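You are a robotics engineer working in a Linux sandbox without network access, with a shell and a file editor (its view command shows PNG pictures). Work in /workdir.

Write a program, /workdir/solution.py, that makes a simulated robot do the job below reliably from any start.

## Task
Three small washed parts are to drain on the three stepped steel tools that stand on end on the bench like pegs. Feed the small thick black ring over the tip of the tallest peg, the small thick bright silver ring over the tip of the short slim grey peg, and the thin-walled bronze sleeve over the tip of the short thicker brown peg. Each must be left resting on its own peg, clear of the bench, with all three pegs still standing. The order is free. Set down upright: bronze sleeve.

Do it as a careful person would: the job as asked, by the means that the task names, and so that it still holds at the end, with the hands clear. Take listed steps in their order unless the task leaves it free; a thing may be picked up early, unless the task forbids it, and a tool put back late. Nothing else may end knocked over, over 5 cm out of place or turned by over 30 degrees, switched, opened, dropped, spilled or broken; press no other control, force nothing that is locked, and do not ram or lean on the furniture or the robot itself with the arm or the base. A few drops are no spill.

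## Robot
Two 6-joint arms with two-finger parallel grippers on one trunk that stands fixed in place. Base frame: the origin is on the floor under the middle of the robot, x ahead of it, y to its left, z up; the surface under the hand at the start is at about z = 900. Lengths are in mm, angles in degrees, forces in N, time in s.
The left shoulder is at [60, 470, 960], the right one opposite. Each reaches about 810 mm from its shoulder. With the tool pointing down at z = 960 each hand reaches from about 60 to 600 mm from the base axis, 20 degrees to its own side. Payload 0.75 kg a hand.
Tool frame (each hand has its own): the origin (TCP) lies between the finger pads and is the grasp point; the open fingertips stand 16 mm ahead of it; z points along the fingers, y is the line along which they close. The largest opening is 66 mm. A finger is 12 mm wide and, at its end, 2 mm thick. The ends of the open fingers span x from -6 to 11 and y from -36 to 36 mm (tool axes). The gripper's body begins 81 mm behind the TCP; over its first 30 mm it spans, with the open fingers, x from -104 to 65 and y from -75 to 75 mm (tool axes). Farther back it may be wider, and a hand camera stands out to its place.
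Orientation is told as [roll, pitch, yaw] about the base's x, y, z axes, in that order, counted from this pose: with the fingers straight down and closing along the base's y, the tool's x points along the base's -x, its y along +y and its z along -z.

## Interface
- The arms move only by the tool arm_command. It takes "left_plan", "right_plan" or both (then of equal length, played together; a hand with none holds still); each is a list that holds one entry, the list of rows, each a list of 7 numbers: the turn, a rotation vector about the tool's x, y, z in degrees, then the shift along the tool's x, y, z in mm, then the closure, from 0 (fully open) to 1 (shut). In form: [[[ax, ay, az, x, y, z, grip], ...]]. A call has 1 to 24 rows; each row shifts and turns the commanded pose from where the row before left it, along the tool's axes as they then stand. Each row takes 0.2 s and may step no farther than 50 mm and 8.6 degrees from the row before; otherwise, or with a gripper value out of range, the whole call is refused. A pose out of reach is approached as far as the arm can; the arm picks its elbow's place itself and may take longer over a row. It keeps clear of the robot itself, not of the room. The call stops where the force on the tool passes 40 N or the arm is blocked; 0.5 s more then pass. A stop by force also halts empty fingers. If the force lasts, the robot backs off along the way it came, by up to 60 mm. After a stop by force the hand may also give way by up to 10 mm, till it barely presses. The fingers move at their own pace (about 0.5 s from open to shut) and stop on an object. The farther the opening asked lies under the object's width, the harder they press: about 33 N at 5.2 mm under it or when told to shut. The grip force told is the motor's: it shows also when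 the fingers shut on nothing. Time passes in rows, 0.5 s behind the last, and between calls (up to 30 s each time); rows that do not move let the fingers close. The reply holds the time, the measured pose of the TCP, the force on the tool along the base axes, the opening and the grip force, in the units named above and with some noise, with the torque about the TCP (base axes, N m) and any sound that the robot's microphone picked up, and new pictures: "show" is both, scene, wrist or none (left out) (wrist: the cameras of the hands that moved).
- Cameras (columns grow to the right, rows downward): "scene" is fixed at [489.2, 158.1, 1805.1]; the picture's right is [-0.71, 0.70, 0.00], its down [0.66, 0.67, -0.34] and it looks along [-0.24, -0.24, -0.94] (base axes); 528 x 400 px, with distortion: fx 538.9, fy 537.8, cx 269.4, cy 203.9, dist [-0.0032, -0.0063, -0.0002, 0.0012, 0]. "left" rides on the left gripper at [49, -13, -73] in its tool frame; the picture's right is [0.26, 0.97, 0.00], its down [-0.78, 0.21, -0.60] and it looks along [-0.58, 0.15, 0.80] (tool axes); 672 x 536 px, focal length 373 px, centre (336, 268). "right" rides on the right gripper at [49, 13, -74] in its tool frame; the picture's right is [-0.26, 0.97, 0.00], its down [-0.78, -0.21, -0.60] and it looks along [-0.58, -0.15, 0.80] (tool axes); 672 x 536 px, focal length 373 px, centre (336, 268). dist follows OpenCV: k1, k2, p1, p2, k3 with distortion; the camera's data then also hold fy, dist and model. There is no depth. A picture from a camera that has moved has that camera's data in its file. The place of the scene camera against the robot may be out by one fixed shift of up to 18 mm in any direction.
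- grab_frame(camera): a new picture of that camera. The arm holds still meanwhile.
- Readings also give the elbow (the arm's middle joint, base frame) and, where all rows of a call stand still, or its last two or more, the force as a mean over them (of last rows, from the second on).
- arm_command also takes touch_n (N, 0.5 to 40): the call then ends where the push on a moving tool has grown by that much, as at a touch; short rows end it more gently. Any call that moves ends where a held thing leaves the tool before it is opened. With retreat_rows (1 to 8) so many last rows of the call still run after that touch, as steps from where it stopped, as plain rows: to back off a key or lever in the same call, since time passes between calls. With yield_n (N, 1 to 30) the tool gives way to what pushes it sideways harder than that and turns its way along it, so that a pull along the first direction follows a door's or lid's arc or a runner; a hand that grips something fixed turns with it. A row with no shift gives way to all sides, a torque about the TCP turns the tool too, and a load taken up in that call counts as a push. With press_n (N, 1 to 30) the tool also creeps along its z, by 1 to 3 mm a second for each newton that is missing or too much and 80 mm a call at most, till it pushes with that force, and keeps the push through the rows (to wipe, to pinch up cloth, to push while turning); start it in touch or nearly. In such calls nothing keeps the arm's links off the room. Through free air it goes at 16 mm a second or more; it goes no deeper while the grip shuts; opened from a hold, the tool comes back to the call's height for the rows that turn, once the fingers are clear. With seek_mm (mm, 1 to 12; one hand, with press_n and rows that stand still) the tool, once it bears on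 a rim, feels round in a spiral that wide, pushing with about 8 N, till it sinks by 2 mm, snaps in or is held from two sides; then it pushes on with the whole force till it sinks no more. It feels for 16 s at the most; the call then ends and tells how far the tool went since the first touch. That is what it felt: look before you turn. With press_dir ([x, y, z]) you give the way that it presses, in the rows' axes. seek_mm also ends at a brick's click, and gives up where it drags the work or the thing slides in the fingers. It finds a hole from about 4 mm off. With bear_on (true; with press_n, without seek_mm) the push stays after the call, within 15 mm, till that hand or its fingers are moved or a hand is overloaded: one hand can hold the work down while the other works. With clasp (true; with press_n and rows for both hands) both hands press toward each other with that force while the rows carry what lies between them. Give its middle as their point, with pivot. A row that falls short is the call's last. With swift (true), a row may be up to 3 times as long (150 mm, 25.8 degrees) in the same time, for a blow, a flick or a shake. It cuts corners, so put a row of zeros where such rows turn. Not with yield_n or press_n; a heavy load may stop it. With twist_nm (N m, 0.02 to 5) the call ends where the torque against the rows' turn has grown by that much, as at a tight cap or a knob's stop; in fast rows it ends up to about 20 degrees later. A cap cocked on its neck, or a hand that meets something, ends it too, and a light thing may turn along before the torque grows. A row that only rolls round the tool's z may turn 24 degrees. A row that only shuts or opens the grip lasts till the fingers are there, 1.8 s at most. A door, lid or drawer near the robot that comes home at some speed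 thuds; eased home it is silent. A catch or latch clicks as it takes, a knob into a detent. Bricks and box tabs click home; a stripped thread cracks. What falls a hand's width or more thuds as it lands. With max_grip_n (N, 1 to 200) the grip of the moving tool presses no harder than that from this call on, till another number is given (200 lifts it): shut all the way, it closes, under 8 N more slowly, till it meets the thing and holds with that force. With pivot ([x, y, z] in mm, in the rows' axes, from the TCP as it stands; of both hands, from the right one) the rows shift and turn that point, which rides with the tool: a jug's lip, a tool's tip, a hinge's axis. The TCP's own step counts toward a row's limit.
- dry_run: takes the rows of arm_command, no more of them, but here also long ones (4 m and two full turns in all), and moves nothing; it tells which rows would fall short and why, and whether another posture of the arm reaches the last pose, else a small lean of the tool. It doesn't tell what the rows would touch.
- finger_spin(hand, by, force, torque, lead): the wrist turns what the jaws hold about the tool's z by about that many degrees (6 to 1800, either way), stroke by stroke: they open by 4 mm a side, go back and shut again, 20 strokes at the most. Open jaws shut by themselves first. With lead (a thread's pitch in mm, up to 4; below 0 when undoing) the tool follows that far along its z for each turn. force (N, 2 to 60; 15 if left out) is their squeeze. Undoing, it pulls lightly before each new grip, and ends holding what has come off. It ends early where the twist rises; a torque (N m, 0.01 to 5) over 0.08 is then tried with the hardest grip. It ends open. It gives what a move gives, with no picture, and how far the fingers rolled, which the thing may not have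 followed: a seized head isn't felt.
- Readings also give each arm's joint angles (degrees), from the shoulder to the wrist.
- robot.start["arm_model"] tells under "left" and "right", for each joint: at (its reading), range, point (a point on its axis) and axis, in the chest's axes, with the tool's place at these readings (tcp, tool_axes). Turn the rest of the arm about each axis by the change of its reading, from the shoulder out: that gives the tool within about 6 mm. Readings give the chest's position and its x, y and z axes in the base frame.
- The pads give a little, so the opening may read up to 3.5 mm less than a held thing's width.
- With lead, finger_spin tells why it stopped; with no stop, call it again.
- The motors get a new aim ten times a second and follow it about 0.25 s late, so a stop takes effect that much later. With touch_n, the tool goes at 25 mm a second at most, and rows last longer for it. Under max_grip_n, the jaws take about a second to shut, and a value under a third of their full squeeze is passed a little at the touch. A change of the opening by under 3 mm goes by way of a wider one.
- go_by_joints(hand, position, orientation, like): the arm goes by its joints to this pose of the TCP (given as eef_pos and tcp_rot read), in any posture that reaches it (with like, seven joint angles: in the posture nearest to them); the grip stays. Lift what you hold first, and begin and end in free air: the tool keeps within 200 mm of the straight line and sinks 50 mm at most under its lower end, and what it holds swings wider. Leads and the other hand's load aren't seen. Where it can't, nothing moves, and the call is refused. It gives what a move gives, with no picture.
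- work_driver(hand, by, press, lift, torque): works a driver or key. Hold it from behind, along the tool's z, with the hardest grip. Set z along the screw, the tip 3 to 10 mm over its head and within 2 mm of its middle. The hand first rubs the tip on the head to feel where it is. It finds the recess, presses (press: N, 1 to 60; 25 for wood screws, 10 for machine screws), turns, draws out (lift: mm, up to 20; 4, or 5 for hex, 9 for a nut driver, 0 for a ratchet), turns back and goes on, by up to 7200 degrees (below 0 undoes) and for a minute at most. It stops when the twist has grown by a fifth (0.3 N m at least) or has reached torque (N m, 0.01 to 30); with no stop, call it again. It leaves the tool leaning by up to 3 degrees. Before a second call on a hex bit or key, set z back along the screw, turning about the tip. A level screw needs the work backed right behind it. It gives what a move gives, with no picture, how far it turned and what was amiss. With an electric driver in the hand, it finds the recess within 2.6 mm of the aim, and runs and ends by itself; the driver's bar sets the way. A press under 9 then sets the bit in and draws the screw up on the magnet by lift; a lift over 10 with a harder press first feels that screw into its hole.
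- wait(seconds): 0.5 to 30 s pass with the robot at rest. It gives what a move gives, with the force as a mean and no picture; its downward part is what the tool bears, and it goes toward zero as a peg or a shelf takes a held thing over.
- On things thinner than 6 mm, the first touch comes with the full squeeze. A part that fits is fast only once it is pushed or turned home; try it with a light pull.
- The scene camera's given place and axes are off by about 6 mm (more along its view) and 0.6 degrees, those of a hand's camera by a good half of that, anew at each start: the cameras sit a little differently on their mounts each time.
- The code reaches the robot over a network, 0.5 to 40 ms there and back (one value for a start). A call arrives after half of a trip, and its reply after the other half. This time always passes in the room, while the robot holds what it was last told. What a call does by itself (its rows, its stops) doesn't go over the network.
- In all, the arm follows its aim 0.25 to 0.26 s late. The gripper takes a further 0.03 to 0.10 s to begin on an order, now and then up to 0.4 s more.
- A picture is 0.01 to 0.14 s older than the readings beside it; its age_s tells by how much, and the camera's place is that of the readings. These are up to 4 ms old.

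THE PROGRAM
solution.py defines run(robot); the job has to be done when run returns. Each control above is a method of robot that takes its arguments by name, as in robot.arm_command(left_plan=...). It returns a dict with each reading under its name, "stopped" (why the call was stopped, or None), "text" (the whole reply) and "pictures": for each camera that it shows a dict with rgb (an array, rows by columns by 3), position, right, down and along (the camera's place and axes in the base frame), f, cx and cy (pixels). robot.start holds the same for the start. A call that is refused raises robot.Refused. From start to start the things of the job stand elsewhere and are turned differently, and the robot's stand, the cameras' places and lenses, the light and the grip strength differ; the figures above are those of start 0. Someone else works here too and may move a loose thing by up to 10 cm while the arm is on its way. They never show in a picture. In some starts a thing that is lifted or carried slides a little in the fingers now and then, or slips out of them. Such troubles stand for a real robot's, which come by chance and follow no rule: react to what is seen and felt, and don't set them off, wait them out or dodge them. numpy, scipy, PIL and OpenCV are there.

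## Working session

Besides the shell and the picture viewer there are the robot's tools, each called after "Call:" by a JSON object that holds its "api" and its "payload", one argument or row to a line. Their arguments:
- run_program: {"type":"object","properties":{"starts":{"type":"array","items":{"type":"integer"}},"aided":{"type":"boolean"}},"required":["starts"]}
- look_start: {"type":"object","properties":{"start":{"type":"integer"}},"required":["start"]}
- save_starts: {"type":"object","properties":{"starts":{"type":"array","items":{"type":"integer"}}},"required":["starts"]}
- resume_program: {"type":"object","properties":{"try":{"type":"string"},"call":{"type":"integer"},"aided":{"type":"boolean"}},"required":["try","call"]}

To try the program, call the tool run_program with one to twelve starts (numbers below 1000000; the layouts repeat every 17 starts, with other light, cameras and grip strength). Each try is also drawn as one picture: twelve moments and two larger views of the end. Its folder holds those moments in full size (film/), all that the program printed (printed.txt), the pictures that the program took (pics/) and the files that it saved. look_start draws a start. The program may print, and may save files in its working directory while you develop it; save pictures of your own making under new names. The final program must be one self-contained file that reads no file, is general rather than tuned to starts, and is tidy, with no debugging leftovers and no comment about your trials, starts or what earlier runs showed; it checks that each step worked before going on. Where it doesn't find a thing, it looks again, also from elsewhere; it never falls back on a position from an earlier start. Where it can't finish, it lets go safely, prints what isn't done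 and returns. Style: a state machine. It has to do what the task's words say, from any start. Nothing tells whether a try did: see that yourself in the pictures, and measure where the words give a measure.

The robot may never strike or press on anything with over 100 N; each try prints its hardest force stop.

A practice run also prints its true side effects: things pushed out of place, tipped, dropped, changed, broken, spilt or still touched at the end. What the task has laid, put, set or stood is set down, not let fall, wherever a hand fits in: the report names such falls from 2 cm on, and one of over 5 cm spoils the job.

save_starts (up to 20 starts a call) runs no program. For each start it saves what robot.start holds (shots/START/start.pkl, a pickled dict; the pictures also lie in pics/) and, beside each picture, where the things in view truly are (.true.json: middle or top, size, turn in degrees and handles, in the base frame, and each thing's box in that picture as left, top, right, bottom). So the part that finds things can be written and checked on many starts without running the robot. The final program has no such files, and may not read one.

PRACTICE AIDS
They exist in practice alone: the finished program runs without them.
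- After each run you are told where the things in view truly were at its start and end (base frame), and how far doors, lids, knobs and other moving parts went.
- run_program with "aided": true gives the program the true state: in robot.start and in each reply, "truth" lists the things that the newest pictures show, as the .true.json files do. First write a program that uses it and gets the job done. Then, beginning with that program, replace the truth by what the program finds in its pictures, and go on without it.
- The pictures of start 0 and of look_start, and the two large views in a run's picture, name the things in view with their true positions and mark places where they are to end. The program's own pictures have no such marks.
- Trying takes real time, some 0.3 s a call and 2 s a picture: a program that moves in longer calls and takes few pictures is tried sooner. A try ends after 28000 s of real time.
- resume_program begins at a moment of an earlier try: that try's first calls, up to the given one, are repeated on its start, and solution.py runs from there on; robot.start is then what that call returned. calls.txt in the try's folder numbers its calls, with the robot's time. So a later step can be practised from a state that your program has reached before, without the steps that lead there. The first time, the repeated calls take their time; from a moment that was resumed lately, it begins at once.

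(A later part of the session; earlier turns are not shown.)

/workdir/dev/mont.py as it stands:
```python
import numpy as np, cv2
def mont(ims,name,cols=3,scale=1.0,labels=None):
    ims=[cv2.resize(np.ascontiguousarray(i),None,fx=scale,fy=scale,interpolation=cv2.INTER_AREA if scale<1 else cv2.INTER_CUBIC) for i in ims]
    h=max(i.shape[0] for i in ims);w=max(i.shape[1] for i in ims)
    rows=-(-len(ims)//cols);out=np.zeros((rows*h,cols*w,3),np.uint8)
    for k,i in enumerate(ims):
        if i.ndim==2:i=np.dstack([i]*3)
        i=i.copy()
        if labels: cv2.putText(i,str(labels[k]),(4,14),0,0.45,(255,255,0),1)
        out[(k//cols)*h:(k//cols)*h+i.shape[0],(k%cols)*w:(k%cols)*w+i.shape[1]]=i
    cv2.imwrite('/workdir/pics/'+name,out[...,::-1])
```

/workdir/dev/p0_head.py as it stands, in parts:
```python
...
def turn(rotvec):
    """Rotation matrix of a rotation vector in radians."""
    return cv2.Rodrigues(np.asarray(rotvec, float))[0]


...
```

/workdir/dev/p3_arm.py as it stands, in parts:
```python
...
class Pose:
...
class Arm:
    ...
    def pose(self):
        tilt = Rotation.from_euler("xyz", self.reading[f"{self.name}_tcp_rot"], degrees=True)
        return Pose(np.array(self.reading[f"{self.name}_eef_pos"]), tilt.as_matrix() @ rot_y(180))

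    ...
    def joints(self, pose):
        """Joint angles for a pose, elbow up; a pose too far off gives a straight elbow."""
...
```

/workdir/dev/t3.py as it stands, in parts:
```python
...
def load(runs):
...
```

```bash
cd /workdir && for s in 1 4 5 8; do echo == $s; tail -22 runs/007_start$s/dbg.txt | cut -c1-260; done; cd dev; cat > t8.py <<'E'
from util import *
for s in sys.argv[1:]:
    st,L=pickle.load(open(f'/workdir/runs/{s}/log.pkl','rb'))
    print('==',s)
    for k,o in L[-5:]:
        h='left' if 'left_plan' in k else 'right'
        print(o['time'],h,len(k[h+'_plan'][0]),o[h+'_eef_pos'],o[h+'_tcp_rot'],o[h+'_width'],o[h+'_grip_force'],o[h+'_ft_force'],o['stopped'])
    print(L[-1][1]['text'])
E
python3 t8.py 007_start1 007_start4 007_start5 007_start8 | cut -c1-300
```

```text
== 1
106 CHECK set() 0.9 [ 0.7 -0.7  0.3] [-0.2  0.4 57.3]
106 STATE choose
106 PLAN black ring left 2.2 44
108 STATE approach
110 absorb black ring False 0.86 0.92 [ 4.5  2.4  0.1 -0.4 -0.5] 1.4
110 absorb tall peg False 0.61 1.0 [ 0.2  1.8  0.6 -0.1  0. ] 0.3
112 absorb black ring False 0.87 1.0 [ 0.7  0.6  0.2  0.1 -0.2] 0.4
112 absorb tall peg False 0.63 1.0 [-0.3  1.4  0.3 -0.   0.2] 0.3
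114 absorb black ring False 0.83 1.0 [ 0.4 -0.  -0.4  0.2 -0.3] 0.7
114 absorb grey peg False 0.76 0.5 [ 0.7 -1.2  0.1 -0.   0.1] 0.3
114 absorb tall peg False 0.66 1.0 [-0.2 -0.4 -0.3  0.2 -0.5] 0.5
114 STATE grasp
115 lack [ 2.9 -2.2 -8.8]
116 lack [ 1.6 -0.7 -3.7]
117 lack [0.7 0.2 0. ]
118 grip 43.0 [-0.8  1.5 -0.5]
118 STATE lift
120    TRUE steel spacer gap -30.0 [-1.  1.] tilt 0 0
120    TRUE bronze bush gap -21.0 [1. 1.] tilt 0 0
120 held 0.88 0.68 [17.4  2.9 17.8] [-39.7  -0.9 -41.3]
120 STATE carry
121 REPLY stopped in row 10 (left hand): the held thing left the tool; the commanded pose is now the measured one ['stopped in row 10 (left hand): the held thing left the tool; the commanded pose is now the measured one']
== 4
13 STATE choose
13 PLAN silver ring right 0.0 28
13 STATE approach
15 absorb silver ring False 0.86 1.0 [ 2.1 -1.6  2.8 -0.  -0.2] 0.9
15 absorb tall peg False 0.7 1.0 [ 4.9 -4.8 -1.4  0.5 -0.5] 5.4
15 absorb black ring False 0.84 0.76 [ 0.2  2.5  0.6  0.3 -0. ] 1.3
17 absorb silver ring False 0.85 1.0 [ 1.1 -0.4  0.8 -0.2  0. ] 0.7
17 absorb tall peg False 0.71 1.0 [ 2.1 -0.8 -1.   0.2 -0.1] 2.8
17 absorb black ring False 0.89 0.55 [ 0.2  0.  -0.   0.   0.1] 0.0
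19 absorb silver ring False 0.83 1.0 [ 0.4 -0.3  0.6 -0.   0.2] 0.7
19 absorb tall peg False 0.75 0.88 [ 0.4 -1.1 -0.  -0.1 -0.2] 1.2
19 absorb black ring False 0.88 0.55 [ 0.2 -0.2 -0.1  0.   0.1] 0.1
19 STATE grasp
20 lack [ -1.   -0.7 -12.2]
21 lack [-1.  -0.1 -8.1]
22 lack [-1.   0.1 -2.9]
23 lack [-1.1 -0.2 -0.8]
24 grip 42.3 [-0.7 -0.3 -0.3]
24 STATE lift
26 held 0.87 0.67 [13.7 -3.7 22.4] [-25.9   0.3 -51.1]
26 STATE carry
27 REPLY stopped in row 13 (right hand): the held thing left the tool; the commanded pose is now the measured one ['stopped in row 13 (right hand): the held thing left the tool; the commanded pose is now the measured one']
== 5
113 offset -47.5 [-0.5 -0.6] [-5.7 -3.6]
114 offset -48.2 [-1.2 -1. ] [-5.9 -4. ]
115 offset -48.7 [-1.3 -1. ] [-6. -4.]
116 offset -48.6 [-1.  -0.7] [-6.1 -4.2]
117 offset -48.6 [-0.8 -0.5] [-6.2 -4.3]
118 offset -48.6 [-0.7 -0.4] [-6.3 -4.4]
119 offset -48.8 [-0.6 -0.2] [-6.4 -4.5]
120 offset -48.9 [-0.5  0. ] [-6.5 -4.6]
121 offset -48.8 [-0.4  0.2] [-6.6 -4.7]
122 offset -48.8 [-0.4  0.3] [-6.5 -4.7]
123 offset -48.9 [-0.4  0.3] [-6.7 -4.9]
124 offset -48.9 [-0.5  0.2] [-6.7 -4.9]
125 offset -48.9 [-0.5  0.2] [-6.8 -5. ]
126 offset -48.9 [-0.5  0.1] [-7.  -5.1]
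127 offset -48.9 [-0.6  0. ] [-7.1 -5.2]
128 offset -49.0 [-0.7 -0.1] [-7.1 -5.2]
128 STATE release
129    TRUE dark spacer gap -50.0 [-1. -2.] tilt 0 0
129    TRUE steel spacer gap -30.0 [ 0. -1.] tilt 0 0
129 held 0.63 0.72 [15.  -3.3 20.3] [-44.4  -1.6 -36.2]
129 absorb tall peg False 0.73 0.36 [ 1.   0.8 -0.  -0.1  0.3] 2.4
130 REPLY None ["right hand out of reach, approached as far as the arm can: row 1 (row 1: the arm can't take that pose from this posture; short by 0.0 mm and 3.0 degrees)"]
== 8
79 adopt bronze sleeve 0.75 [493.6 -86.6 897.5] True
79 absorb bronze sleeve True 0.85 1.0 [ 0.   0.  -2.5  0.5 -0.1] 0.4
79 STATE choose
79 PLAN bronze sleeve right 3.1 36
79 STATE approach
81 absorb bronze sleeve False 0.84 0.82 [-1.7 -9.3 -9.4  0.1  2. ] 8.4
81 absorb grey peg False 0.73 0.87 [-0.1 -0.2 -0.9  0.3 -0.5] 1.5
83 absorb bronze sleeve False 0.83 0.88 [-0.9 -1.4 -0.8 -0.3  0.3] 1.4
83 absorb grey peg False 0.72 0.72 [-0.4  0.1 -0.5  0.1 -0.5] 1.4
85 absorb bronze sleeve False 0.8 1.0 [-0.4 -1.  -0.3 -0.   0.1] 0.9
85 absorb grey peg False 0.76 0.71 [-0.6 -0.3 -0.1  0.  -0.2] 1.6
85 STATE grasp
86 lack [ -0.5  -0.3 -12.8]
87 lack [-0.2 -0.5 -8.1]
88 lack [-0.  -0.4 -3.5]
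89 lack [-0.2 -0.8 -1. ]
90 grip 36.0 [-0.4 -1.1  0.8]
90 STATE lift
92    TRUE dark spacer gap -50.0 [ 1. -1.] tilt 0 0
92 held 0.83 0.65 [19.7 -0.6 26.9] [-33.7  -0.4 -46.4]
92 STATE carry
93 REPLY stopped in row 8 (right hand): the held thing left the tool; the commanded pose is now the measured one ['stopped in row 8 (right hand): the held thing left the tool; the commanded pose is now the measured one']
== 007_start1
155.8 left 1 [342.4, 179.7, 925.6] [1.8, -43.6, -78.3] 66.0 0.0 [-10.7, 8.1, 2.5] None
157.3 left 4 [343.9, 178.4, 926.1] [2.6, -43.9, -78.8] 43.0 33.3 [-5.3, 4.6, 2.3] None
158.8 left 5 [343.9, 179.6, 960.5] [0.8, -42.4, -77.2] 43.0 32.8 [0.7, -0.6, -12.2] None
159.5 left 1 [344.0, 179.5, 960.9] [0.8, -42.4, -77.3] 43.0 33.0 [0.7, -1.0, -12.8] None
161.9 left 13 [414.2, 103.2, 1067.7] [0.7, -38.6, -63.9] 0.0 25.6 [14.8, -13.9, 4.2] stopped in row 10 (left hand): the held thing left the tool; the commanded pose is now the measured one
time: 161.9
left_eef_pos: [414.2, 103.2, 1067.7]
left_tcp_rot: [0.7, -38.6, -63.9]
left_ft_force: [14.8, -13.9, 4.2]
left_wrist_torque: [0.3, 0.28, -0.17]
left_width: 0.0
left_grip_force: 25.6
left_joint angles: [40.7, 6.6, 0.0, 88.7, 17.9, 49.7, -30.2]
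left_elbow: [130.9, 409.1, 1251.1]
right_eef_pos: [261.9, -491.8, 1226.2]
right_tcp_rot: [1.1, -14.7, -5.4]
right_ft_force: [0.3, -1.4, 3.9]
right_wrist_torque: [0.13, 0.29, 0.08]
right_width: 66.0
right_grip_force: 0.2
right_joint angles: [-7.8, -29.4, 0.0, 85.1, 1.8, 109.7, -1.7]
right_elbow: [-33.9, -456.9, 1250.9]
left joints allow a turn about the tool's z of: [140.0, -200.0]
chest position: [-0.1, -0.0, 959.9]
chest axes: [[1.0, 0.0, 0.0], [0.0, 1.0, 0.0], [0.0, 0.0, 1.0]]
stopped in row 10 (left hand): the held thing left the tool; the commanded pose is now the measured one
== 007_start4
38.6 right 1 [332.5, -43.7, 931.5] [2.2, -30.2, 57.6] 66.1 0.1 [2.7, 3.0, 6.8] None
40.3 right 4 [332.1, -43.6, 931.0] [2.3, -30.2, 57.8] 42.3 32.1 [0.1, 1.0, 8.0] None
41.8 right 5 [328.1, -48.6, 952.4] [2.6, -27.0, 57.6] 42.0 31.6 [-0.6, -0.7, -12.2] None
42.5 right 1 [328.3, -48.4, 953.3] [2.6, -27.0, 57.6] 42.0 31.6 [-0.3, -1.2, -11.9] None
45.7 right 13 [405.6, -277.4, 1087.9] [2.6, -28.3, 29.4] 0.0 22.8 [-7.3, -4.3, -3.6] stopped in row 13 (right hand): the held thing left the tool; the commanded pose is now the measured one
time: 45.7
left_eef_pos: [260.7, 487.1, 1228.7]
left_tcp_rot: [0.1, -15.0, 4.9]
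left_ft_force: [1.4, -0.7, 2.1]
left_wrist_torque: [0.06, -0.06, 0.0]
left_width: 66.1
left_grip_force: 0.0
left_joint angles: [-4.7, -29.6, 0.0, 84.7, -0.2, 109.9, 0.1]
left_elbow: [-36.0, 462.0, 1250.0]
right_eef_pos: [405.6, -277.4, 1087.9]
right_tcp_rot: [2.6, -28.3, 29.4]
right_ft_force: [-7.3, -4.3, -3.6]
right_wrist_torque: [-0.2, 0.31, -0.03]
right_width: 0.0
right_grip_force: 22.8
right_joint angles: [27.3, -11.0, 0.0, 101.4, 4.2, 61.5, -4.0]
right_elbow: [60.9, -468.9, 1266.1]
right joints allow a turn about the tool's z of: [180.0, -170.0]
chest position: [-0.1, 0.0, 960.1]
chest axes: [[1.0, 0.0, 0.0], [0.0, 1.0, 0.0], [0.0, 0.0, 1.0]]
heard: thud
stopped in row 13 (right hand): the held thing left the tool; the commanded pose is now the measured one
== 007_start5
134.4 right 1 [415.5, -79.4, 1033.8] [1.3, -45.8, 48.1] 42.8 33.4 [8.0, 7.8, 17.7] None
135.1 right 1 [415.6, -79.3, 1033.8] [1.3, -45.9, 48.1] 42.8 32.6 [7.8, 7.3, 18.1] None
135.8 right 1 [415.7, -79.2, 1033.7] [1.3, -46.0, 48.1] 42.8 33.2 [7.5, 7.2, 18.8] None
136.5 right 1 [415.7, -79.2, 1033.7] [1.3, -46.0, 48.1] 42.8 33.0 [7.2, 6.7, 18.4] None
138.6 right 4 [415.6, -79.0, 1034.0] [1.6, -46.1, 47.9] 65.9 0.0 [0.6, 1.4, 0.7] None
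time: 138.6
left_eef_pos: [258.2, 487.3, 1229.7]
left_tcp_rot: [-0.2, -15.1, 5.0]
left_ft_force: [0.5, 0.3, 0.6]
left_mean force: [0.39, 0.16, 0.13]
left_wrist_torque: [-0.03, -0.03, 0.04]
left_width: 65.9
left_grip_force: 0.0
left_joint angles: [-5.3, -30.0, 0.0, 84.8, 0.3, 110.1, -0.2]
left_elbow: [-37.9, 461.1, 1250.2]
right_eef_pos: [415.6, -79.0, 1034.0]
right_tcp_rot: [1.6, -46.1, 47.9]
right_ft_force: [0.6, 1.4, 0.7]
right_mean force: [0.79, 1.46, 1.49]
right_wrist_torque: [-0.31, 0.16, 0.03]
right_width: 65.9
right_grip_force: 0.0
right_joint angles: [46.8, 6.9, 0.0, 98.2, 4.8, 29.0, -5.0]
right_elbow: [125.0, -401.0, 1250.9]
right hand out of reach, approached as far as the arm can: row 1 (row 1: the arm can't take that pose from this posture; short by 0.0 mm and 3.0 degrees)
right joints allow a turn about the tool's z of: [180.0, -170.0]
chest position: [0.2, 0.1, 959.8]
chest axes: [[1.0, 0.0, 0.0], [0.0, 1.0, 0.0], [0.0, 0.0, 1.0]]
== 007_start8
125.4 right 1 [491.0, -95.2, 928.4] [-0.2, -32.7, 99.3] 66.1 0.0 [4.0, 2.4, 5.0] None
127.1 right 4 [491.2, -94.9, 926.6] [-0.1, -32.7, 98.8] 36.0 25.0 [4.8, 1.3, 7.6] None
128.7 right 5 [488.4, -96.2, 950.7] [2.7, -31.7, 97.4] 36.0 25.6 [-4.6, -3.0, -9.1] None
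129.4 right 1 [488.7, -96.1, 951.3] [2.6, -31.7, 97.4] 36.0 24.8 [-5.6, -3.5, -9.2] None
131.4 right 17 [476.5, -108.5, 1063.4] [2.7, -29.3, 88.3] 0.0 18.3 [-21.3, -11.9, -11.2] stopped in row 8 (right hand): the held thing left the tool; the commanded pose is now the measured one
time: 131.4
left_eef_pos: [259.7, 487.1, 1229.2]
left_tcp_rot: [-0.4, -15.0, 4.9]
left_ft_force: [0.2, -1.8, -2.0]
left_wrist_torque: [0.05, -0.04, 0.04]
left_width: 66.1
left_grip_force: 0.2
left_joint angles: [-5.4, -29.7, 0.0, 84.7, 0.5, 110.1, -0.3]
left_elbow: [-36.1, 461.1, 1249.8]
right_eef_pos: [476.5, -108.5, 1063.4]
right_tcp_rot: [2.7, -29.3, 88.3]
right_ft_force: [-21.3, -11.9, -11.2]
right_wrist_torque: [0.02, -0.26, -0.09]
right_width: 0.0
right_grip_force: 18.3
right_joint angles: [31.9, 30.2, 0.0, 50.6, 25.7, 84.9, -56.2]
right_elbow: [232.0, -363.0, 1189.0]
right joints allow a turn about the tool's z of: [230.0, -110.0]
chest position: [-0.0, 0.2, 960.1]
chest axes: [[1.0, -0.0001, 0.0], [0.0001, 1.0, 0.0], [0.0, 0.0, 1.0]]
stopped in row 8 (right hand): the held thing left the tool; the commanded pose is now the measured one
```

View /workdir/runs/007_start8/film.png

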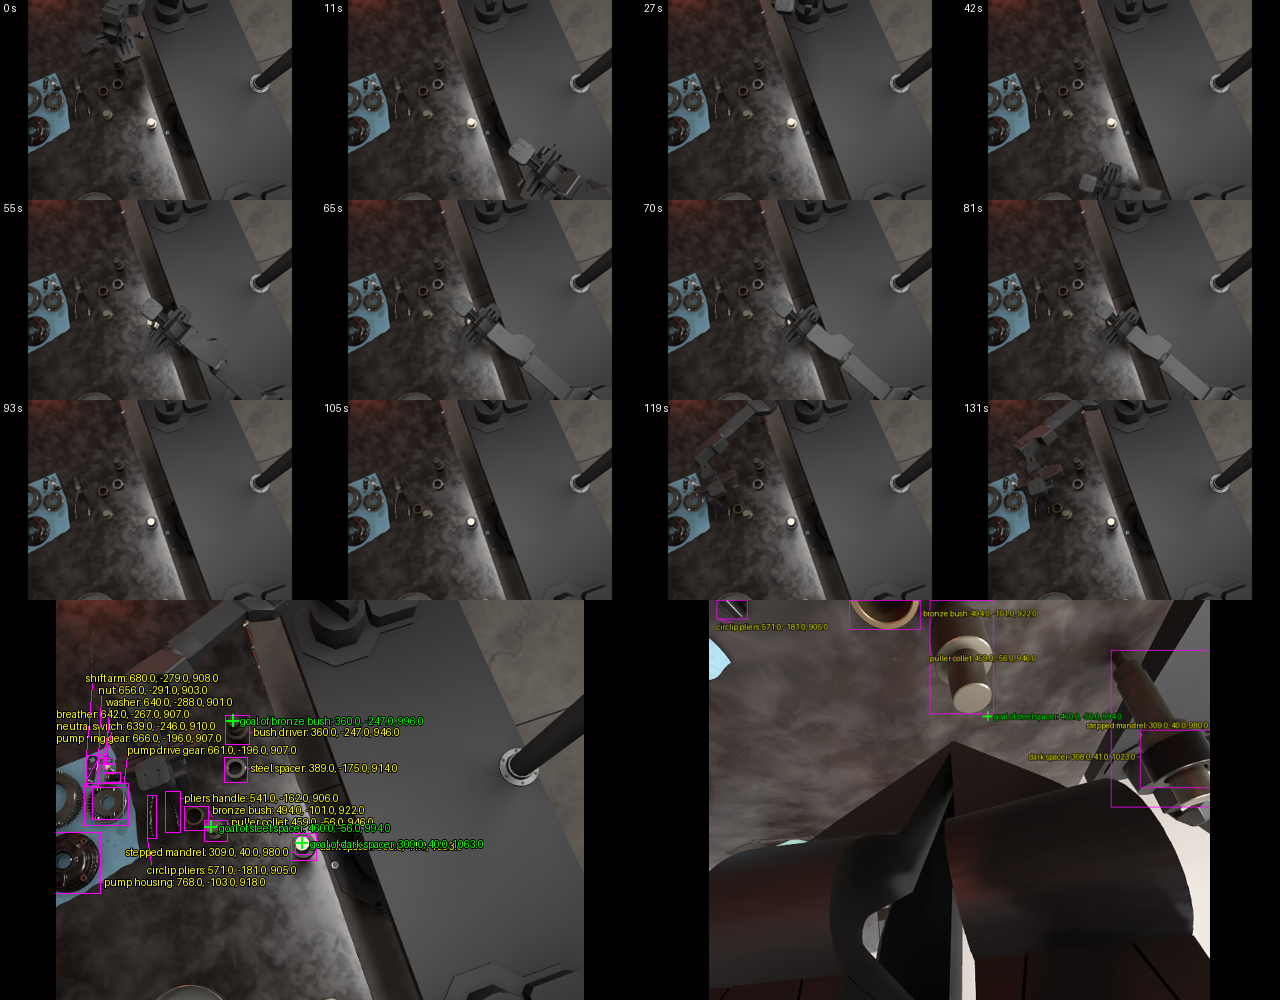

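```bash
cd /workdir && grep -n "" runs/007_start5/dbg.txt | sed -n '/PLAN black/,$p' | cut -d: -f2- | grep -v "steel spacer" | head -75; for s in 1 2 3 5 8; do echo == $s; grep -E "held|PLAN|CHECK|MISS" runs/007_start$s/dbg.txt | awk '{ if ($2=="held") {n++; if (n%3==1) print} else {n=0; print} }' | cut -c1-100; done
```

```text
58 PLAN black ring right 1.7 40
58 STATE approach
60 absorb black ring False 0.78 0.91 [-7.9 -1.2 -0.   0.5 -0.4] 2.6
62 absorb black ring False 0.8 1.0 [-1.  -0.1  0.5  0.2 -0.1] 0.4
64 absorb black ring False 0.75 1.0 [-0.5  0.2  0.4  0.1  0.1] 0.3
64 STATE grasp
65 lack [ -0.7   2.1 -10.7]
66 lack [-1.6  0.9 -5.8]
67 lack [-1.5 -1.8 -6.2]
68 lack [-0.2 -0.9  1.5]
69 grip 42.8 [ 0.3 -1.2  2.6]
69 STATE lift
71 held 0.89 0.67 [14.1 -2.9 17.5] [-37.6  -0.4 -43.3]
71 STATE carry
73 held 0.77 0.67 [13.9 -2.8 17.4] [-37.2  -0.7 -43.5]
73 absorb tall peg False 0.78 0.47 [ 2.3 -0.7  1.1 -0.4 -0.1] 0.5
75    TRUE dark spacer gap 36.0 [5. 7.] tilt 1 0
75 held 0.81 0.67 [14.3 -3.  17.2] [-37.5  -0.1 -43.4]
75 absorb tall peg False 0.81 0.25 [-0.1 -0.5  0.4  0.   0.2] 0.1
77    TRUE dark spacer gap 28.0 [1. 1.] tilt 1 0
77 held 0.81 0.67 [14.2 -3.1 17.3] [-37.5  -0.1 -43.3]
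77 absorb tall peg False 0.78 0.25 [-0.2 -0.5  0.6  0.2 -0.4] 0.7
77 STATE align
77 offset 27.5 [-0.6  0.5] [-0.6  0.1]
78 offset 29.2 [-2.3 -1.2] [-1.1 -0.5]
79 offset 21.4 [-1.6 -1.1] [-0.9 -0.3]
80 offset 13.5 [-0.8 -0.8] [-0.7 -0.1]
81 offset 7.8 [-0.4 -0.5] [-0.6 -0. ]
82 offset 4.0 [-0.1 -0.2] [-0.6  0.1]
83    TRUE dark spacer gap 4.0 [2. 0.] tilt 1 0
83 held 0.82 0.67 [14.2 -2.8 17.4] [-37.5  -0.4 -43.3]
83 absorb tall peg False 0.75 0.2 [ 0.2 -0.5 -0.3 -0.1 -0.8] 1.2
83 offset 3.7 [ 0.5 -0.8] [-0.4  0.1]
84 offset 3.5 [ 0.6 -0.7] [-0.4  0.1]
85 offset 3.5 [ 0.6 -0.7] [-0.4  0.2]
86 offset 3.4 [ 0.7 -0.7] [-0.4  0.2]
87 offset 3.2 [ 0.2 -0.3] [-0.4  0.2]
88    TRUE dark spacer gap 4.0 [1. 1.] tilt 1 0
88 held 0.8 0.67 [14.1 -2.9 17.2] [-37.4  -0.4 -43.4]
88 absorb tall peg False 0.73 0.2 [ 0.  -0.3  0.2 -0.2 -0.5] 0.9
88 offset 3.4 [ 0.1 -0. ] [-0.5  0.3]
88 STATE feed
88 offset 3.4 [ 0.1 -0. ] [-0.5  0.3]
88 offset 3.4 [ 0.1 -0. ] [-0.5  0.3]
89 offset 3.3 [-0.1 -0.3] [-0.6  0.2]
90 offset -0.4 [-0.  0.] [-0.6  0.2]
91 offset -3.6 [-0.  0.] [-0.7  0.2]
92 offset -6.7 [-0.1  0.2] [-0.7  0.2]
93 offset -9.7 [-0.   0.2] [-0.7  0.1]
94    TRUE dark spacer gap -9.0 [1. 1.] tilt 1 0
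94 held 0.81 0.67 [14.2 -2.7 17. ] [-37.4  -0.1 -43.4]
94 absorb tall peg False 0.76 0.3 [ 0.2  0.4 -0.5 -0.4 -0.1] 0.5
94 offset -9.7 [0.5 0.5] [-0.8  0.2]
95 offset -11.3 [0.3 0.4] [-0.9  0.2]
96 offset -14.8 [0.4 0.3] [-1.   0.1]
97 offset -16.8 [0.4 0.3] [-1.1  0. ]
98 offset -19.1 [ 0.6 -0. ] [-1.1 -0. ]
99 offset -21.9 [0.7 0.4] [-1.2 -0.1]
100    TRUE dark spacer gap -22.0 [2. 1.] tilt 1 0
100 held 0.81 0.67 [13.7 -2.7 17.4] [-37.3  -0.9 -43.5]
100 absorb tall peg False 0.75 0.36 [ 0.5 -0.2  0.  -0.3 -0.3] 1.1
100 offset -22.3 [0.6 0. ] [-0.6 -0.7]
101 offset -24.7 [ 0.5 -0.2] [-0.7 -0.8]
102 offset -27.8 [ 0.3 -0.3] [-0.7 -0.8]
103 offset -31.3 [0.3 0.1] [-0.7 -0.8]
104 offset -35.2 [-0.2 -0.6] [-0.8 -0.9]
105    TRUE dark spacer gap -36.0 [1. 0.] tilt 1 0
105 held 0.6 0.66 [13.5 -3.1 15.5] [-34.1   0.8 -46.1]
105 absorb tall peg False 0.67 0.51 [ 0.6  0.1 -0.5  0.1  0.2] 1.1
105 offset -34.1 [2.1 1.2] [-4.6 -2.8]
106 offset -36.5 [1.1 0.5] [-4.7 -2.8]
107 offset -38.7 [0.4 0.1] [-4.8 -2.9]
108 offset -42.8 [-0.3  0.1] [-4.8 -2.9]
109 offset -46.3 [0.  0.3] [-4.8 -2.9]
110    TRUE dark spacer gap -48.0 [0. 0.] tilt 1 0
== 1
15 PLAN silver ring left 0.0 28
20 MISS silver ring 1.0 151 0.2
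24 PLAN bronze sleeve right 0.0 28
38 held 0.8 0.67 [15.5 -0.4 29.6] [-26.2  -0.1 -50.9]
44 held 0.77 0.64 [16.5 -0.7 29.8] [-27.7   0.5 -50.2]
61 held 0.7 0.65 [16.5 -1.1 32.2] [-30.1   0.2 -48.8]
65 CHECK {'brown peg'} 0.84 [-1.5 -1.2  0.9] [ 0.1 -0.1 57.3]
65 PLAN silver ring right 1.1 28
78 held 0.86 0.74 [12.2 -0.7 23.3] [-26.   -0.1 -51. ]
84 held 0.88 0.73 [12.6 -0.3 22.9] [-26.   -0.1 -51.1]
98 held 0.8 0.73 [12.4 -0.3 22.5] [-25.8  -0.  -51.2]
106 CHECK set() 0.9 [ 0.7 -0.7  0.3] [-0.2  0.4 57.3]
106 PLAN black ring left 2.2 44
120 held 0.88 0.68 [17.4  2.9 17.8] [-39.7  -0.9 -41.3]
121 REPLY stopped in row 10 (left hand): the held thing left the tool; the commanded pose is now the
== 2
15 PLAN black ring right 0.0 28
28 held 0.84 0.7 [11.8  2.6 21.1] [-25.4  -0.5 -51.4]
34 held 0.81 0.7 [11.9  2.3 21.3] [-25.4  -0.4 -51.4]
51 held 0.85 0.7 [12.6  2.4 21.1] [-24.8   0.1 -51.6]
70 held 0.61 0.7 [12.4  2.  20.9] [-24.8   0.2 -51.6]
74 CHECK {'tall peg'} 0.85 [ 1.  -0.1 -1. ] [-0.5  0.  57.3]
74 PLAN silver ring right 0.1 28
87 held 0.83 0.73 [13.5  1.9 23.9] [-26.8  -0.4 -50.7]
93 held 0.84 0.74 [13.1  1.8 24.3] [-26.7  -0.3 -50.7]
114 held 0.83 0.72 [16.2  1.5 22.3] [-33.7  -0.6 -46.4]
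128 CHECK {'grey peg'} 0.91 [-1.  -0.9  0.5] [-0.4  0.1 57.3]
128 PLAN bronze sleeve right 1.1 24
141 held 0.77 0.63 [16.1  1.  30.3] [-23.4  -0.3 -52.3]
147 held 0.74 0.62 [17.1  1.1 30.2] [-23.5  -0.3 -52.3]
163 held 0.7 0.64 [17.1  0.9 31.2] [-24.7  -0.4 -51.7]
167 CHECK {'brown peg'} 0.77 [-0.2 -0.5  0. ] [ 0.2 -0.2 57.3]
== 3
13 PLAN black ring left 0.0 28
27 held 0.88 0.73 [11.6 -2.1 22.4] [-26.1   0.2 -51. ]
33 held 0.85 0.73 [11.6 -1.8 22.3] [-26.1   0.2 -51. ]
52 held 0.83 0.74 [11.5 -2.  22.5] [-26.1   0.2 -51. ]
68 held 0.64 0.73 [11.5 -1.8 22.3] [-26.    0.1 -51.1]
72 CHECK {'tall peg'} 0.87 [-0.5  0.5 -0.9] [-0.1  0.1 57.3]
72 PLAN bronze sleeve right 0.4 24
87 held 0.75 0.7 [14.2 -2.8 30.7] [-22.9   0.3 -52.5]
93 held 0.76 0.76 [13.9 -3.2 30.6] [-22.9   0.2 -52.5]
110 held 0.75 0.76 [14.2 -3.4 30.9] [-22.9   0.3 -52.5]
116 CHECK {'brown peg'} 0.8 [ 0.  -0.1  0.1] [-0.   0.2 57.3]
116 PLAN silver ring right 7.3 16
129 held 0.83 0.68 [ 8.6 -3.6 23.8] [-16.2   0.3 -55. ]
135 held 0.85 0.68 [ 6.8 -3.5 24.3] [-16.3   0.1 -54.9]
157 held 0.81 0.69 [ 6.8 -3.6 24.5] [-16.2   0.1 -55. ]
168 CHECK set() 0.87 [-1.4  0.   0.1] [ 0.1  0.3 57.3]
== 5
15 PLAN silver ring right 0.1 28
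28 held 0.88 0.66 [12.5 -2.7 22.4] [-26.   -0.1 -51. ]
34 held 0.86 0.67 [12.7 -3.2 22.2] [-26.1  -0.  -51. ]
50 held 0.82 0.67 [13.1 -3.2 22. ] [-25.9   0.1 -51.1]
58 CHECK set() 0.85 [-0.3  1.   0.4] [-0.3 -0.3 57.3]
58 PLAN black ring right 1.7 40
71 held 0.89 0.67 [14.1 -2.9 17.5] [-37.6  -0.4 -43.3]
77 held 0.81 0.67 [14.2 -3.1 17.3] [-37.5  -0.1 -43.3]
94 held 0.81 0.67 [14.2 -2.7 17. ] [-37.4  -0.1 -43.4]
110 held 0.52 0.66 [13.4 -3.  15.3] [-33.6   1.  -46.4]
== 8
15 PLAN black ring left 0.0 28
29 held 0.87 0.67 [12.2  2.5 22.5] [-25.9   0.1 -51.1]
35 held 0.85 0.67 [11.8  2.3 22.9] [-26.    0.2 -51.1]
52 held 0.82 0.68 [12.1  2.4 22.8] [-25.7  -0.  -51.2]
64 held 0.57 0.69 [12.4  2.5 23.2] [-27.6  -0.  -50.2]
68 CHECK {'tall peg'} 0.85 [ 0.   0.2 -0.9] [-0.3  0.1 57.3]
68 PLAN bronze sleeve right 0.1 28
73 MISS bronze sleeve 1.0 152 0.21
79 PLAN bronze sleeve right 3.1 36
92 held 0.83 0.65 [19.7 -0.6 26.9] [-33.7  -0.4 -46.4]
93 REPLY stopped in row 8 (right hand): the held thing left the tool; the commanded pose is now the 
```

```bash
cd /workdir && awk '$1>=91 && $1<=126' runs/007_start2/dbg.txt | grep -v "dark spacer" | cut -c1-100; echo; awk '$1>=38 && $1<=62' runs/007_start1/dbg.txt | cut -c1-100
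cd dev; cat > t9.py <<'E'
from util import *
s=sys.argv[1];idx=[int(a) for a in sys.argv[2:]]
st,L=pickle.load(open(f'/workdir/runs/{s}/log.pkl','rb'))
ims=[list(L[i-1][1]['pictures'].values())[0]['rgb'] for i in idx]
mont([(255*(np.asarray(i)/255.)**.7).astype('uint8') for i in ims],'v.png',3,0.7,[str(i) for i in idx])
E
cat mont.py; python3 t9.py 007_start5 64 73 83 100 105 129
```

```text
91    TRUE steel spacer gap 42.0 [4. 3.] tilt 2 0
91 held 0.88 0.74 [13.2  1.4 24.2] [-26.7  -0.3 -50.7]
91 absorb grey peg False 0.78 0.43 [-0.  -0.   0.5  0.2 -0.1] 0.1
93    TRUE steel spacer gap 29.0 [-1.  0.] tilt 1 0
93 held 0.84 0.74 [13.1  1.8 24.3] [-26.7  -0.3 -50.7]
93 absorb grey peg False 0.74 0.48 [-0.2 -0.1  0.4 -0.1 -0.2] 0.2
93 STATE align
93 offset 28.8 [-0.8 -0.6] [-0.3 -0.3]
94 offset 28.6 [-2.4 -1.8] [-0.7 -0.7]
95 offset 22.9 [-1.6 -1. ] [-0.6 -0.6]
96 offset 15.8 [-0.1 -0. ] [-0.4 -0.4]
97 offset 12.9 [-0.5 -0.3] [-0.6 -0.6]
98 offset 7.7 [0.5 0.5] [-0.6 -0.6]
99 offset 6.5 [-0.5 -0.4] [-0.6 -0.8]
100    TRUE steel spacer gap 5.0 [1. 2.] tilt 1 0
100 held 0.81 0.73 [14.7  1.1 23.8] [-26.8  -0.1 -50.7]
100 absorb grey peg False 0.74 0.45 [-0.3  0.2  0.4 -0.1  0.4] 0.5
100 offset 5.3 [0.2 1.4] [-0.7 -0.7]
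101 offset 5.0 [0.3 1.5] [-0.6 -0.6]
102 offset 4.0 [0.  1.6] [-0.6 -0.5]
103 offset 3.1 [-0.   1.7] [-0.5 -0.5]
104 offset 2.7 [0.8 1. ] [-0.5 -0.5]
105 offset 1.7 [1.4 0.6] [-0.3 -0.3]
106 offset 3.9 [0.8 0.1] [-0.3 -0.3]
107 offset 4.0 [ 0.4 -0.2] [-0.3 -0.3]
108    TRUE steel spacer gap 4.0 [1. 0.] tilt 1 0
108 held 0.84 0.73 [14.5  1.2 23.9] [-26.8  -0.1 -50.6]
108 absorb grey peg False 0.75 0.46 [ 0.1  0.1 -0.1 -0.1  0.2] 0.2
108 offset 4.0 [ 0.3 -0.6] [-0.2 -0.3]
108 STATE feed
108 offset 4.0 [ 0.3 -0.6] [-0.2 -0.3]
108 offset 4.0 [ 0.3 -0.6] [-0.2 -0.3]
109 offset 3.5 [-0.7 -1.4] [-0.3 -0.3]
110 offset 2.7 [-1.6 -2.3] [-0.7 -0.7]
111 offset -0.2 [-1.5 -2.1] [-0.7 -0.7]
112 offset -5.8 [-0.3 -0.4] [-0.6 -0.5]
113 offset -7.1 [-0.1  0. ] [-0.6 -0.4]
114    TRUE steel spacer gap -10.0 [0. 1.] tilt 7 1
114 held 0.83 0.72 [16.2  1.5 22.3] [-33.7  -0.6 -46.4]
114 absorb grey peg False 0.67 0.4 [-0.2 -0.4  0.3  0.2 -0.3] 0.5
114 offset -6.8 [1.1 1. ] [5.7 4.6]
115 offset -9.3 [1.  0.7] [5.6 4.6]
116 offset -13.4 [ 0.2 -0. ] [5.7 4.6]
117 offset -17.0 [-0.8 -0.7] [5.5 4.6]
118 offset -20.1 [-0.   0.1] [5.6 4.6]
119    TRUE steel spacer gap -24.0 [0. 0.] tilt 7 0
119 held 0.77 0.72 [16.4  1.5 22.3] [-33.6  -0.5 -46.4]
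119 absorb grey peg False 0.66 0.33 [0.2 0.3 0.1 0.1 0. ] 0.2
119 offset -20.6 [0.1 0.4] [5.4 4.6]
120 offset -23.7 [-0.1  0.3] [5.4 4.7]
121 offset -27.3 [-0.6 -0.1] [5.4 4.7]
122 offset -28.3 [-0.7 -0.5] [5.3 4.6]
123 offset -29.2 [-1.  -0.4] [5.2 4.4]
123 STATE release
124    TRUE steel spacer gap -32.0 [0. 1.] tilt 3 2
124 held 0.8 0.71 [15.6  1.5 22.6] [-30.5   0.3 -48.5]
124 absorb grey peg False 0.63 0.47 [1.9 1.4 0.4 1.2 0.7] 10.1

38 held 0.8 0.67 [15.5 -0.4 29.6] [-26.2  -0.1 -50.9]
38 STATE carry
40 held 0.78 0.65 [16.  -0.7 29.9] [-27.6   0.5 -50.2]
40 absorb brown peg False 0.75 0.59 [ 0.3 -0.6  0.5 -0.1 -0.1] 0.1
42    TRUE bronze bush gap 26.0 [1. 0.] tilt 1 0
42 held 0.77 0.65 [16.4 -0.6 30.2] [-27.8   0.5 -50.1]
42 absorb brown peg False 0.61 0.4 [-1. -0.  1. -0. -0.] 0.5
44    TRUE bronze bush gap 28.0 [-3. -2.] tilt 1 0
44 held 0.77 0.64 [16.5 -0.7 29.8] [-27.7   0.5 -50.2]
44 absorb brown peg False 0.64 0.28 [-0.3  0.1  0.5  0.   0.2] 0.3
44 STATE align
44 offset 28.5 [-2.8 -2.1] [-0.4 -0.3]
45 offset 21.4 [-1.7 -1.4] [-0.3 -0.2]
46 offset 13.6 [ 0.1 -0.7] [-0.   0.1]
47 offset 9.0 [ 0.1 -0.5] [-0.1  0.1]
48 offset 4.8 [ 0.5 -0.1] [-0.1  0.1]
49    TRUE bronze bush gap 4.0 [0. 0.] tilt 0 0
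49 held 0.76 0.64 [16.1 -0.7 30.9] [-28.9   0.3 -49.5]
49 absorb brown peg False 0.62 0.41 [-0.2  0.3  0.4  0.  -0.2] 0.4
49 offset 3.5 [-0.1 -0.2] [1. 1.]
49 STATE feed
49 offset 3.5 [-0.1 -0.2] [1. 1.]
49 offset 3.5 [-0.1 -0.2] [1. 1.]
50 offset 1.5 [-0.1 -0.5] [0.9 0.9]
51 offset -0.6 [-0.4 -0.7] [0.9 0.7]
52 offset -5.1 [0.3 0.1] [0.9 0.9]
53 offset -6.5 [ 0.  -0.3] [0.8 0.7]
54 offset -10.1 [ 0.3 -0.1] [0.7 0.6]
55    TRUE bronze bush gap -10.0 [1. 1.] tilt 1 0
55 held 0.71 0.64 [16.5 -0.9 32.1] [-30.    0.2 -48.8]
55 absorb brown peg False 0.64 0.39 [-0.1  0.1 -0.4  0.2 -0.1] 0.6
55 offset -11.4 [-0.3  0.2] [1.7 1.5]
56 offset -12.7 [-0.9 -0.2] [1.6 1.4]
57 offset -16.1 [-0.4  0. ] [1.6 1.4]
58 offset -19.2 [-0.4  0.3] [1.5 1.3]
59 offset -19.4 [-0.6  0. ] [1.4 1.3]
60 offset -20.8 [0.5 0.4] [1.6 1.3]
60 STATE release
61    TRUE bronze bush gap -20.0 [1. 1.] tilt 1 0
61 held 0.7 0.65 [16.5 -1.1 32.2] [-30.1   0.2 -48.8]
61 absorb brown peg False 0.69 0.36 [-0.2 -0.2  0.5  0.2 -0.2] 0.5
import numpy as np, cv2
def mont(ims,name,cols=3,scale=1.0,labels=None):
    ims=[cv2.resize(np.ascontiguousarray(i),None,fx=scale,fy=scale,interpolation=cv2.INTER_AREA if scale<1 else cv2.INTER_CUBIC) for i in ims]
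    h=max(i.shape[0] for i in ims);w=max(i.shape[1] for i in ims)
    rows=-(-len(ims)//cols);out=np.zeros((rows*h,cols*w,3),np.uint8)
    for k,i in enumerate(ims):
        if i.ndim==2:i=np.dstack([i]*3)
        i=i.copy()
        if labels: cv2.putText(i,str(labels[k]),(4,14),0,0.45,(255,255,0),1)
        out[(k//cols)*h:(k//cols)*h+i.shape[0],(k%cols)*w:(k%cols)*w+i.shape[1]]=i
    cv2.imwrite('/workdir/pics/'+name,out[...,::-1])
```

View /workdir/pics/v.png

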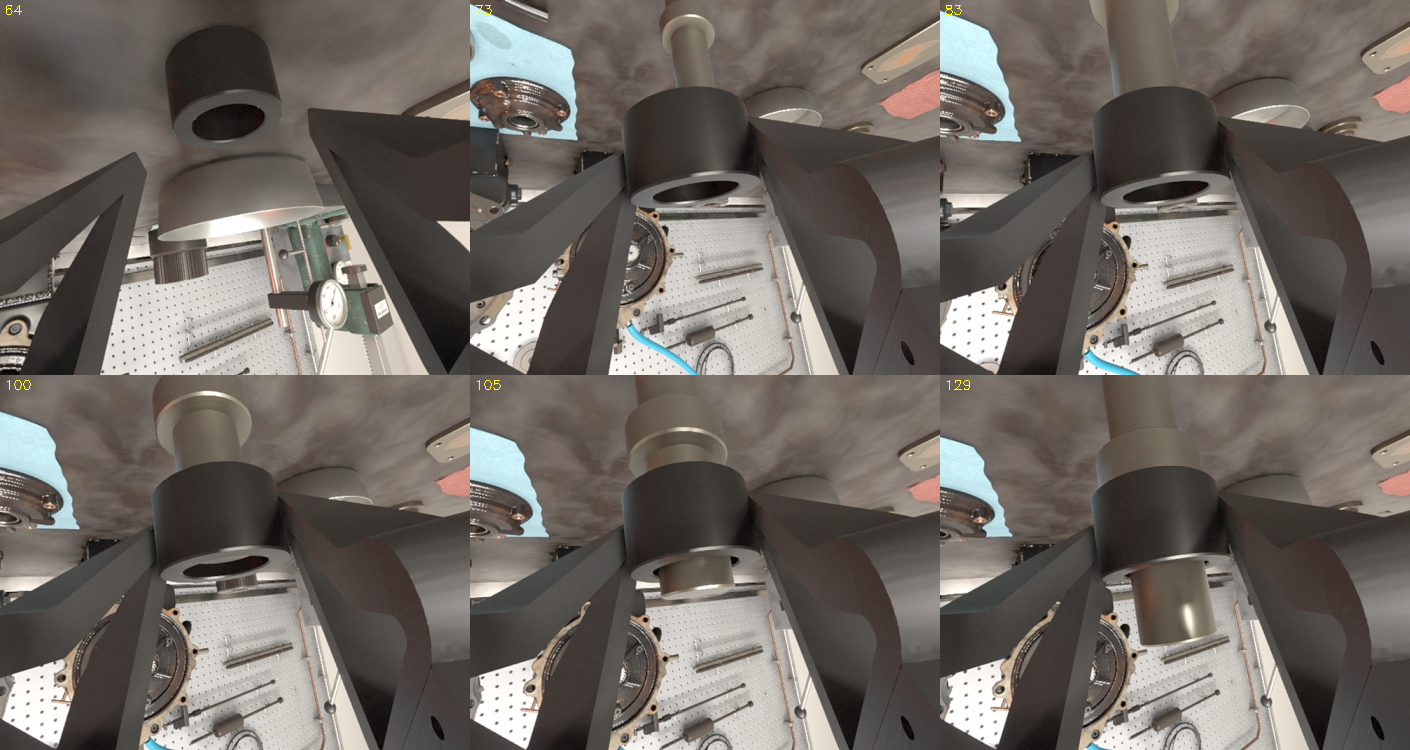

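```bash
cd /workdir/dev; cat >> util.py <<'E'
class FakeRobot:
    def __init__(s,st): s.start=st
def replay(run):
    st,L=pickle.load(open(f'/workdir/runs/{run}/log.pkl','rb'))
    A={h:Arm(FakeRobot(st),h) for h in ('left','right')}
    for i,(k,o) in enumerate(L):
        h='left' if 'left_plan' in k else 'right';a=A[h]
        for r in k[h+'_plan'][0]: a.aim=Pose(a.aim.place+a.aim.axes@np.array(r[3:6]),a.aim.axes@turn(np.radians(r[:3])))
        a.reading=o
        if o['stopped']: a.aim=a.pose
        yield i+1,a,k,o
E
cat > t10.py <<'E'
from util import *
run,lo,hi=sys.argv[1],int(sys.argv[2]),int(sys.argv[3])
pq=pc=None
for i,a,k,o in replay(run):
    q,c=a.joints(a.pose),a.joints(a.aim)
    if lo<=i<=hi: print(i,'P' if o.get('pictures') else ' ','dc',(c-pc)[[0,1,2,4]],'dq',(q-pq)[[0,1,2,4]],'lead',(c-q)[[0,1,2,4]],'zlead %.1f'%(a.aim.place-a.pose.place)[2],'Fz',o[a.name+'_ft_force'][2])
    pq,pc=q,c
E
python3 t10.py 007_start2 90 125; python3 t10.py 006_start0 32 46
```

```text
90   dc [-0.6   6.61 -2.16 -7.37] dq [-0.34  4.72 -2.42 -6.6 ] lead [-0.37 -0.08 -0.26 -0.87] zlead 4.0 Fz -4.4
91 P dc [0. 0. 0. 0.] dq [-0.02 -0.    0.02 -0.21] lead [-0.35 -0.07 -0.28 -0.66] zlead 3.7 Fz -2.9
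92   dc [-0.3   1.97 -0.17 -0.27] dq [-0.39  1.83 -0.06 -0.59] lead [-0.26  0.07 -0.39 -0.34] zlead 2.7 Fz -4.0
93 P dc [0. 0. 0. 0.] dq [ 0.   -0.    0.02 -0.11] lead [-0.27  0.07 -0.41 -0.23] zlead 2.6 Fz -2.8
94   dc [ 0.01  0.01  0.95 -0.96] dq [-0.02  0.02  0.21 -0.83] lead [-0.24  0.05  0.33 -0.35] zlead -2.2 Fz 5.8
95   dc [ 0.02 -0.21  1.23 -1.02] dq [-0.02  0.04  0.97 -0.82] lead [-0.2  -0.2   0.58 -0.55] zlead -1.5 Fz 4.9
96   dc [ 0.03 -0.06  1.05 -0.98] dq [ 0.04 -0.    1.31 -1.1 ] lead [-0.21 -0.26  0.32 -0.43] zlead 0.6 Fz 4.7
97   dc [ 0.01  0.15  0.78 -0.93] dq [-0.03  0.05  0.56 -0.82] lead [-0.17 -0.16  0.54 -0.54] zlead -1.5 Fz 5.1
98   dc [ 0.01  0.11  0.83 -0.94] dq [ 0.01 -0.06  1.09 -1.02] lead [-0.17  0.01  0.29 -0.46] zlead -1.3 Fz 5.4
99   dc [ 0.    0.16  0.23 -0.39] dq [-0.04  0.18  0.07 -0.45] lead [-0.12 -0.01  0.45 -0.4 ] zlead -2.3 Fz 6.6
100 P dc [0. 0. 0. 0.] dq [ 0.03 -0.02  0.16 -0.14] lead [-0.16  0.    0.29 -0.26] zlead -1.6 Fz 5.7
101   dc [ 0.08  0.12 -0.16  0.04] dq [-0.01  0.05 -0.04  0.09] lead [-0.07  0.08  0.17 -0.31] zlead -1.3 Fz 4.3
102   dc [ 0.08  0.14 -0.17  0.04] dq [-0.04  0.11  0.02 -0.03] lead [ 0.06  0.1  -0.01 -0.24] zlead -0.3 Fz 2.7
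103   dc [ 0.11  0.12 -0.16  0.04] dq [ 0.02  0.1   0.02 -0.01] lead [ 0.15  0.13 -0.19 -0.19] zlead 0.6 Fz 0.7
104   dc [ 0.12  0.09 -0.29  0.21] dq [ 0.14 -0.01  0.09 -0.08] lead [ 0.13  0.22 -0.57  0.1 ] zlead 1.9 Fz -3.2
105   dc [ 0.02  0.09 -0.37  0.28] dq [ 0.11  0.18 -0.14  0.26] lead [ 0.05  0.13 -0.8   0.12] zlead 4.2 Fz -7.9
106   dc [-0.05  0.07 -0.54  0.46] dq [-0.01  0.06 -0.51  0.44] lead [ 0.01  0.14 -0.83  0.14] zlead 4.3 Fz -7.8
107   dc [-0.04  0.06 -0.1   0.04] dq [-0.01  0.09 -0.13  0.04] lead [-0.03  0.12 -0.8   0.13] zlead 4.3 Fz -8.3
108 P dc [0. 0. 0. 0.] dq [ 0.01  0.04 -0.05  0.01] lead [-0.04  0.08 -0.75  0.12] zlead 4.3 Fz -6.9
109   dc [-0.05  0.1   0.55 -0.65] dq [-0.01  0.18 -0.1  -0.18] lead [-0.08  0.   -0.11 -0.35] zlead 1.3 Fz -0.5
110   dc [-0.04 -0.    0.68 -0.68] dq [ 0.02 -0.02  0.35 -0.83] lead [-0.14  0.02  0.23 -0.21] zlead -1.4 Fz 5.0
111   dc [-0.05 -0.11  0.83 -0.72] dq [-0.04  0.07  0.48 -0.55] lead [-0.15 -0.16  0.58 -0.37] zlead -2.0 Fz 9.3
112   dc [-0.05 -0.08  0.79 -0.71] dq [-0.04 -0.02  1.06 -0.84] lead [-0.15 -0.22  0.31 -0.25] zlead 0.1 Fz 2.1
113   dc [-0.01  0.11  0.55 -0.66] dq [ 0.03 -0.02  0.28 -0.26] lead [-0.19 -0.1   0.58 -0.65] zlead -2.1 Fz 6.0
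114 P dc [0. 0. 0. 0.] dq [-0.02  0.01  0.03 -0.04] lead [-0.17 -0.11  0.55 -0.61] zlead -1.9 Fz 4.9
115   dc [-0.    0.3   0.31 -0.6 ] dq [-0.02  0.07  0.43 -0.61] lead [-0.16  0.12  0.43 -0.6 ] zlead -2.9 Fz 5.8
116   dc [-0.01  0.28  0.33 -0.61] dq [ 0.01  0.39  0.27 -0.56] lead [-0.17  0.    0.5  -0.65] zlead -2.3 Fz 5.6
117   dc [-0.01  0.19  0.45 -0.64] dq [ 0.03  0.3   0.36 -0.75] lead [-0.21 -0.11  0.58 -0.54] zlead -2.2 Fz 5.6
118   dc [ 0.01  0.09  0.58 -0.67] dq [-0.06 -0.08  0.71 -0.64] lead [-0.14  0.06  0.45 -0.56] zlead -2.6 Fz 6.2
119 P dc [0. 0. 0. 0.] dq [-0.01  0.01  0.07 -0.08] lead [-0.13  0.05  0.38 -0.49] zlead -2.2 Fz 5.5
120   dc [ 0.02  0.22  0.41 -0.63] dq [ 0.04  0.18  0.39 -0.56] lead [-0.16  0.1   0.4  -0.56] zlead -2.6 Fz 5.6
121   dc [ 0.02  0.21  0.43 -0.63] dq [ 0.    0.27  0.36 -0.63] lead [-0.14  0.03  0.47 -0.56] zlead -2.5 Fz 5.4
122   dc [ 0.02  0.07  0.32 -0.39] dq [ 0.02  0.06  0.16 -0.31] lead [-0.14  0.04  0.63 -0.63] zlead -3.5 Fz 6.3
123   dc [ 0.01 -0.01  0.26 -0.25] dq [-0.06 -0.03  0.27 -0.44] lead [-0.07  0.07  0.62 -0.44] zlead -4.0 Fz 7.8
124 P dc [0. 0. 0. 0.] dq [ 0.01  0.01  0.07 -0.08] lead [-0.08  0.06  0.55 -0.36] zlead -3.6 Fz 7.1
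125   dc [0. 0. 0. 0.] dq [ 0.05  0.    0.38 -0.38] lead [-0.13  0.06  0.17  0.01] zlead -1.7 Fz 5.6
32   dc [-0.19  8.01 -1.72 -6.27] dq [-0.04  8.21 -1.71 -6.02] lead [-0.14  0.68 -0.92 -0.22] zlead 0.8 Fz -10.2
33 P dc [0. 0. 0. 0.] dq [ 0.    0.1  -0.12  0.02] lead [-0.14  0.58 -0.8  -0.24] zlead 0.9 Fz -9.1
34   dc [-0.02 -0.57  0.59 -0.71] dq [ 0.01 -0.01  0.03 -1.02] lead [-0.17  0.02 -0.24  0.07] zlead 1.4 Fz 5.2
35 P dc [0. 0. 0. 0.] dq [-0.04  0.06 -0.05 -0.  ] lead [-0.13 -0.03 -0.19  0.07] zlead 1.5 Fz 6.5
36   dc [-0.13 -0.64  1.82 -1.18] dq [-0.1  -0.08  1.89 -1.2 ] lead [-0.16 -0.59 -0.25  0.09] zlead 6.7 Fz 7.4
37   dc [-0.09 -0.42  1.53 -1.1 ] dq [-0.12 -0.06  1.48 -1.12] lead [-0.12 -0.95 -0.2   0.1 ] zlead 9.5 Fz 5.5
38   dc [-0.02 -0.29  1.1  -0.81] dq [-0.07 -0.    0.84 -0.64] lead [-0.07 -1.24  0.05 -0.07] zlead 10.5 Fz 5.9
39   dc [ 0.03 -0.17  0.23 -0.06] dq [-0.01  0.05  0.23 -0.08] lead [-0.03 -1.46  0.05 -0.04] zlead 12.4 Fz 5.1
40   dc [ 0.03 -0.1  -0.13  0.23] dq [-0.  -0.1  0.1  0. ] lead [-0.   -1.47 -0.18  0.19] zlead 13.6 Fz 2.7
41 P dc [0. 0. 0. 0.] dq [-0.   -0.03  0.04 -0.01] lead [ 0.   -1.44 -0.22  0.2 ] zlead 13.6 Fz 2.1
42   dc [ 0.04 -0.09  0.8  -0.7 ] dq [-0.01 -0.05  0.55 -0.4 ] lead [ 0.06 -1.49  0.03 -0.1 ] zlead 12.8 Fz 5.7
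43   dc [ 0.05 -0.04  0.72 -0.68] dq [ 0.01 -0.09  0.85 -0.76] lead [ 0.09 -1.44 -0.1  -0.03] zlead 13.1 Fz 4.9
44   dc [ 0.05 -0.    0.68 -0.67] dq [ 0.01 -0.09  0.61 -0.62] lead [ 0.13 -1.35 -0.03 -0.08] zlead 12.0 Fz 6.0
45   dc [ 0.05  0.01  0.66 -0.67] dq [ 0.12 -0.01  0.8  -0.79] lead [ 0.06 -1.33 -0.18  0.04] zlead 12.6 Fz 5.1
46 P dc [0. 0. 0. 0.] dq [ 0.01 -0.02  0.02 -0.01] lead [ 0.05 -1.31 -0.2   0.05] zlead 12.6 Fz 5.0
```

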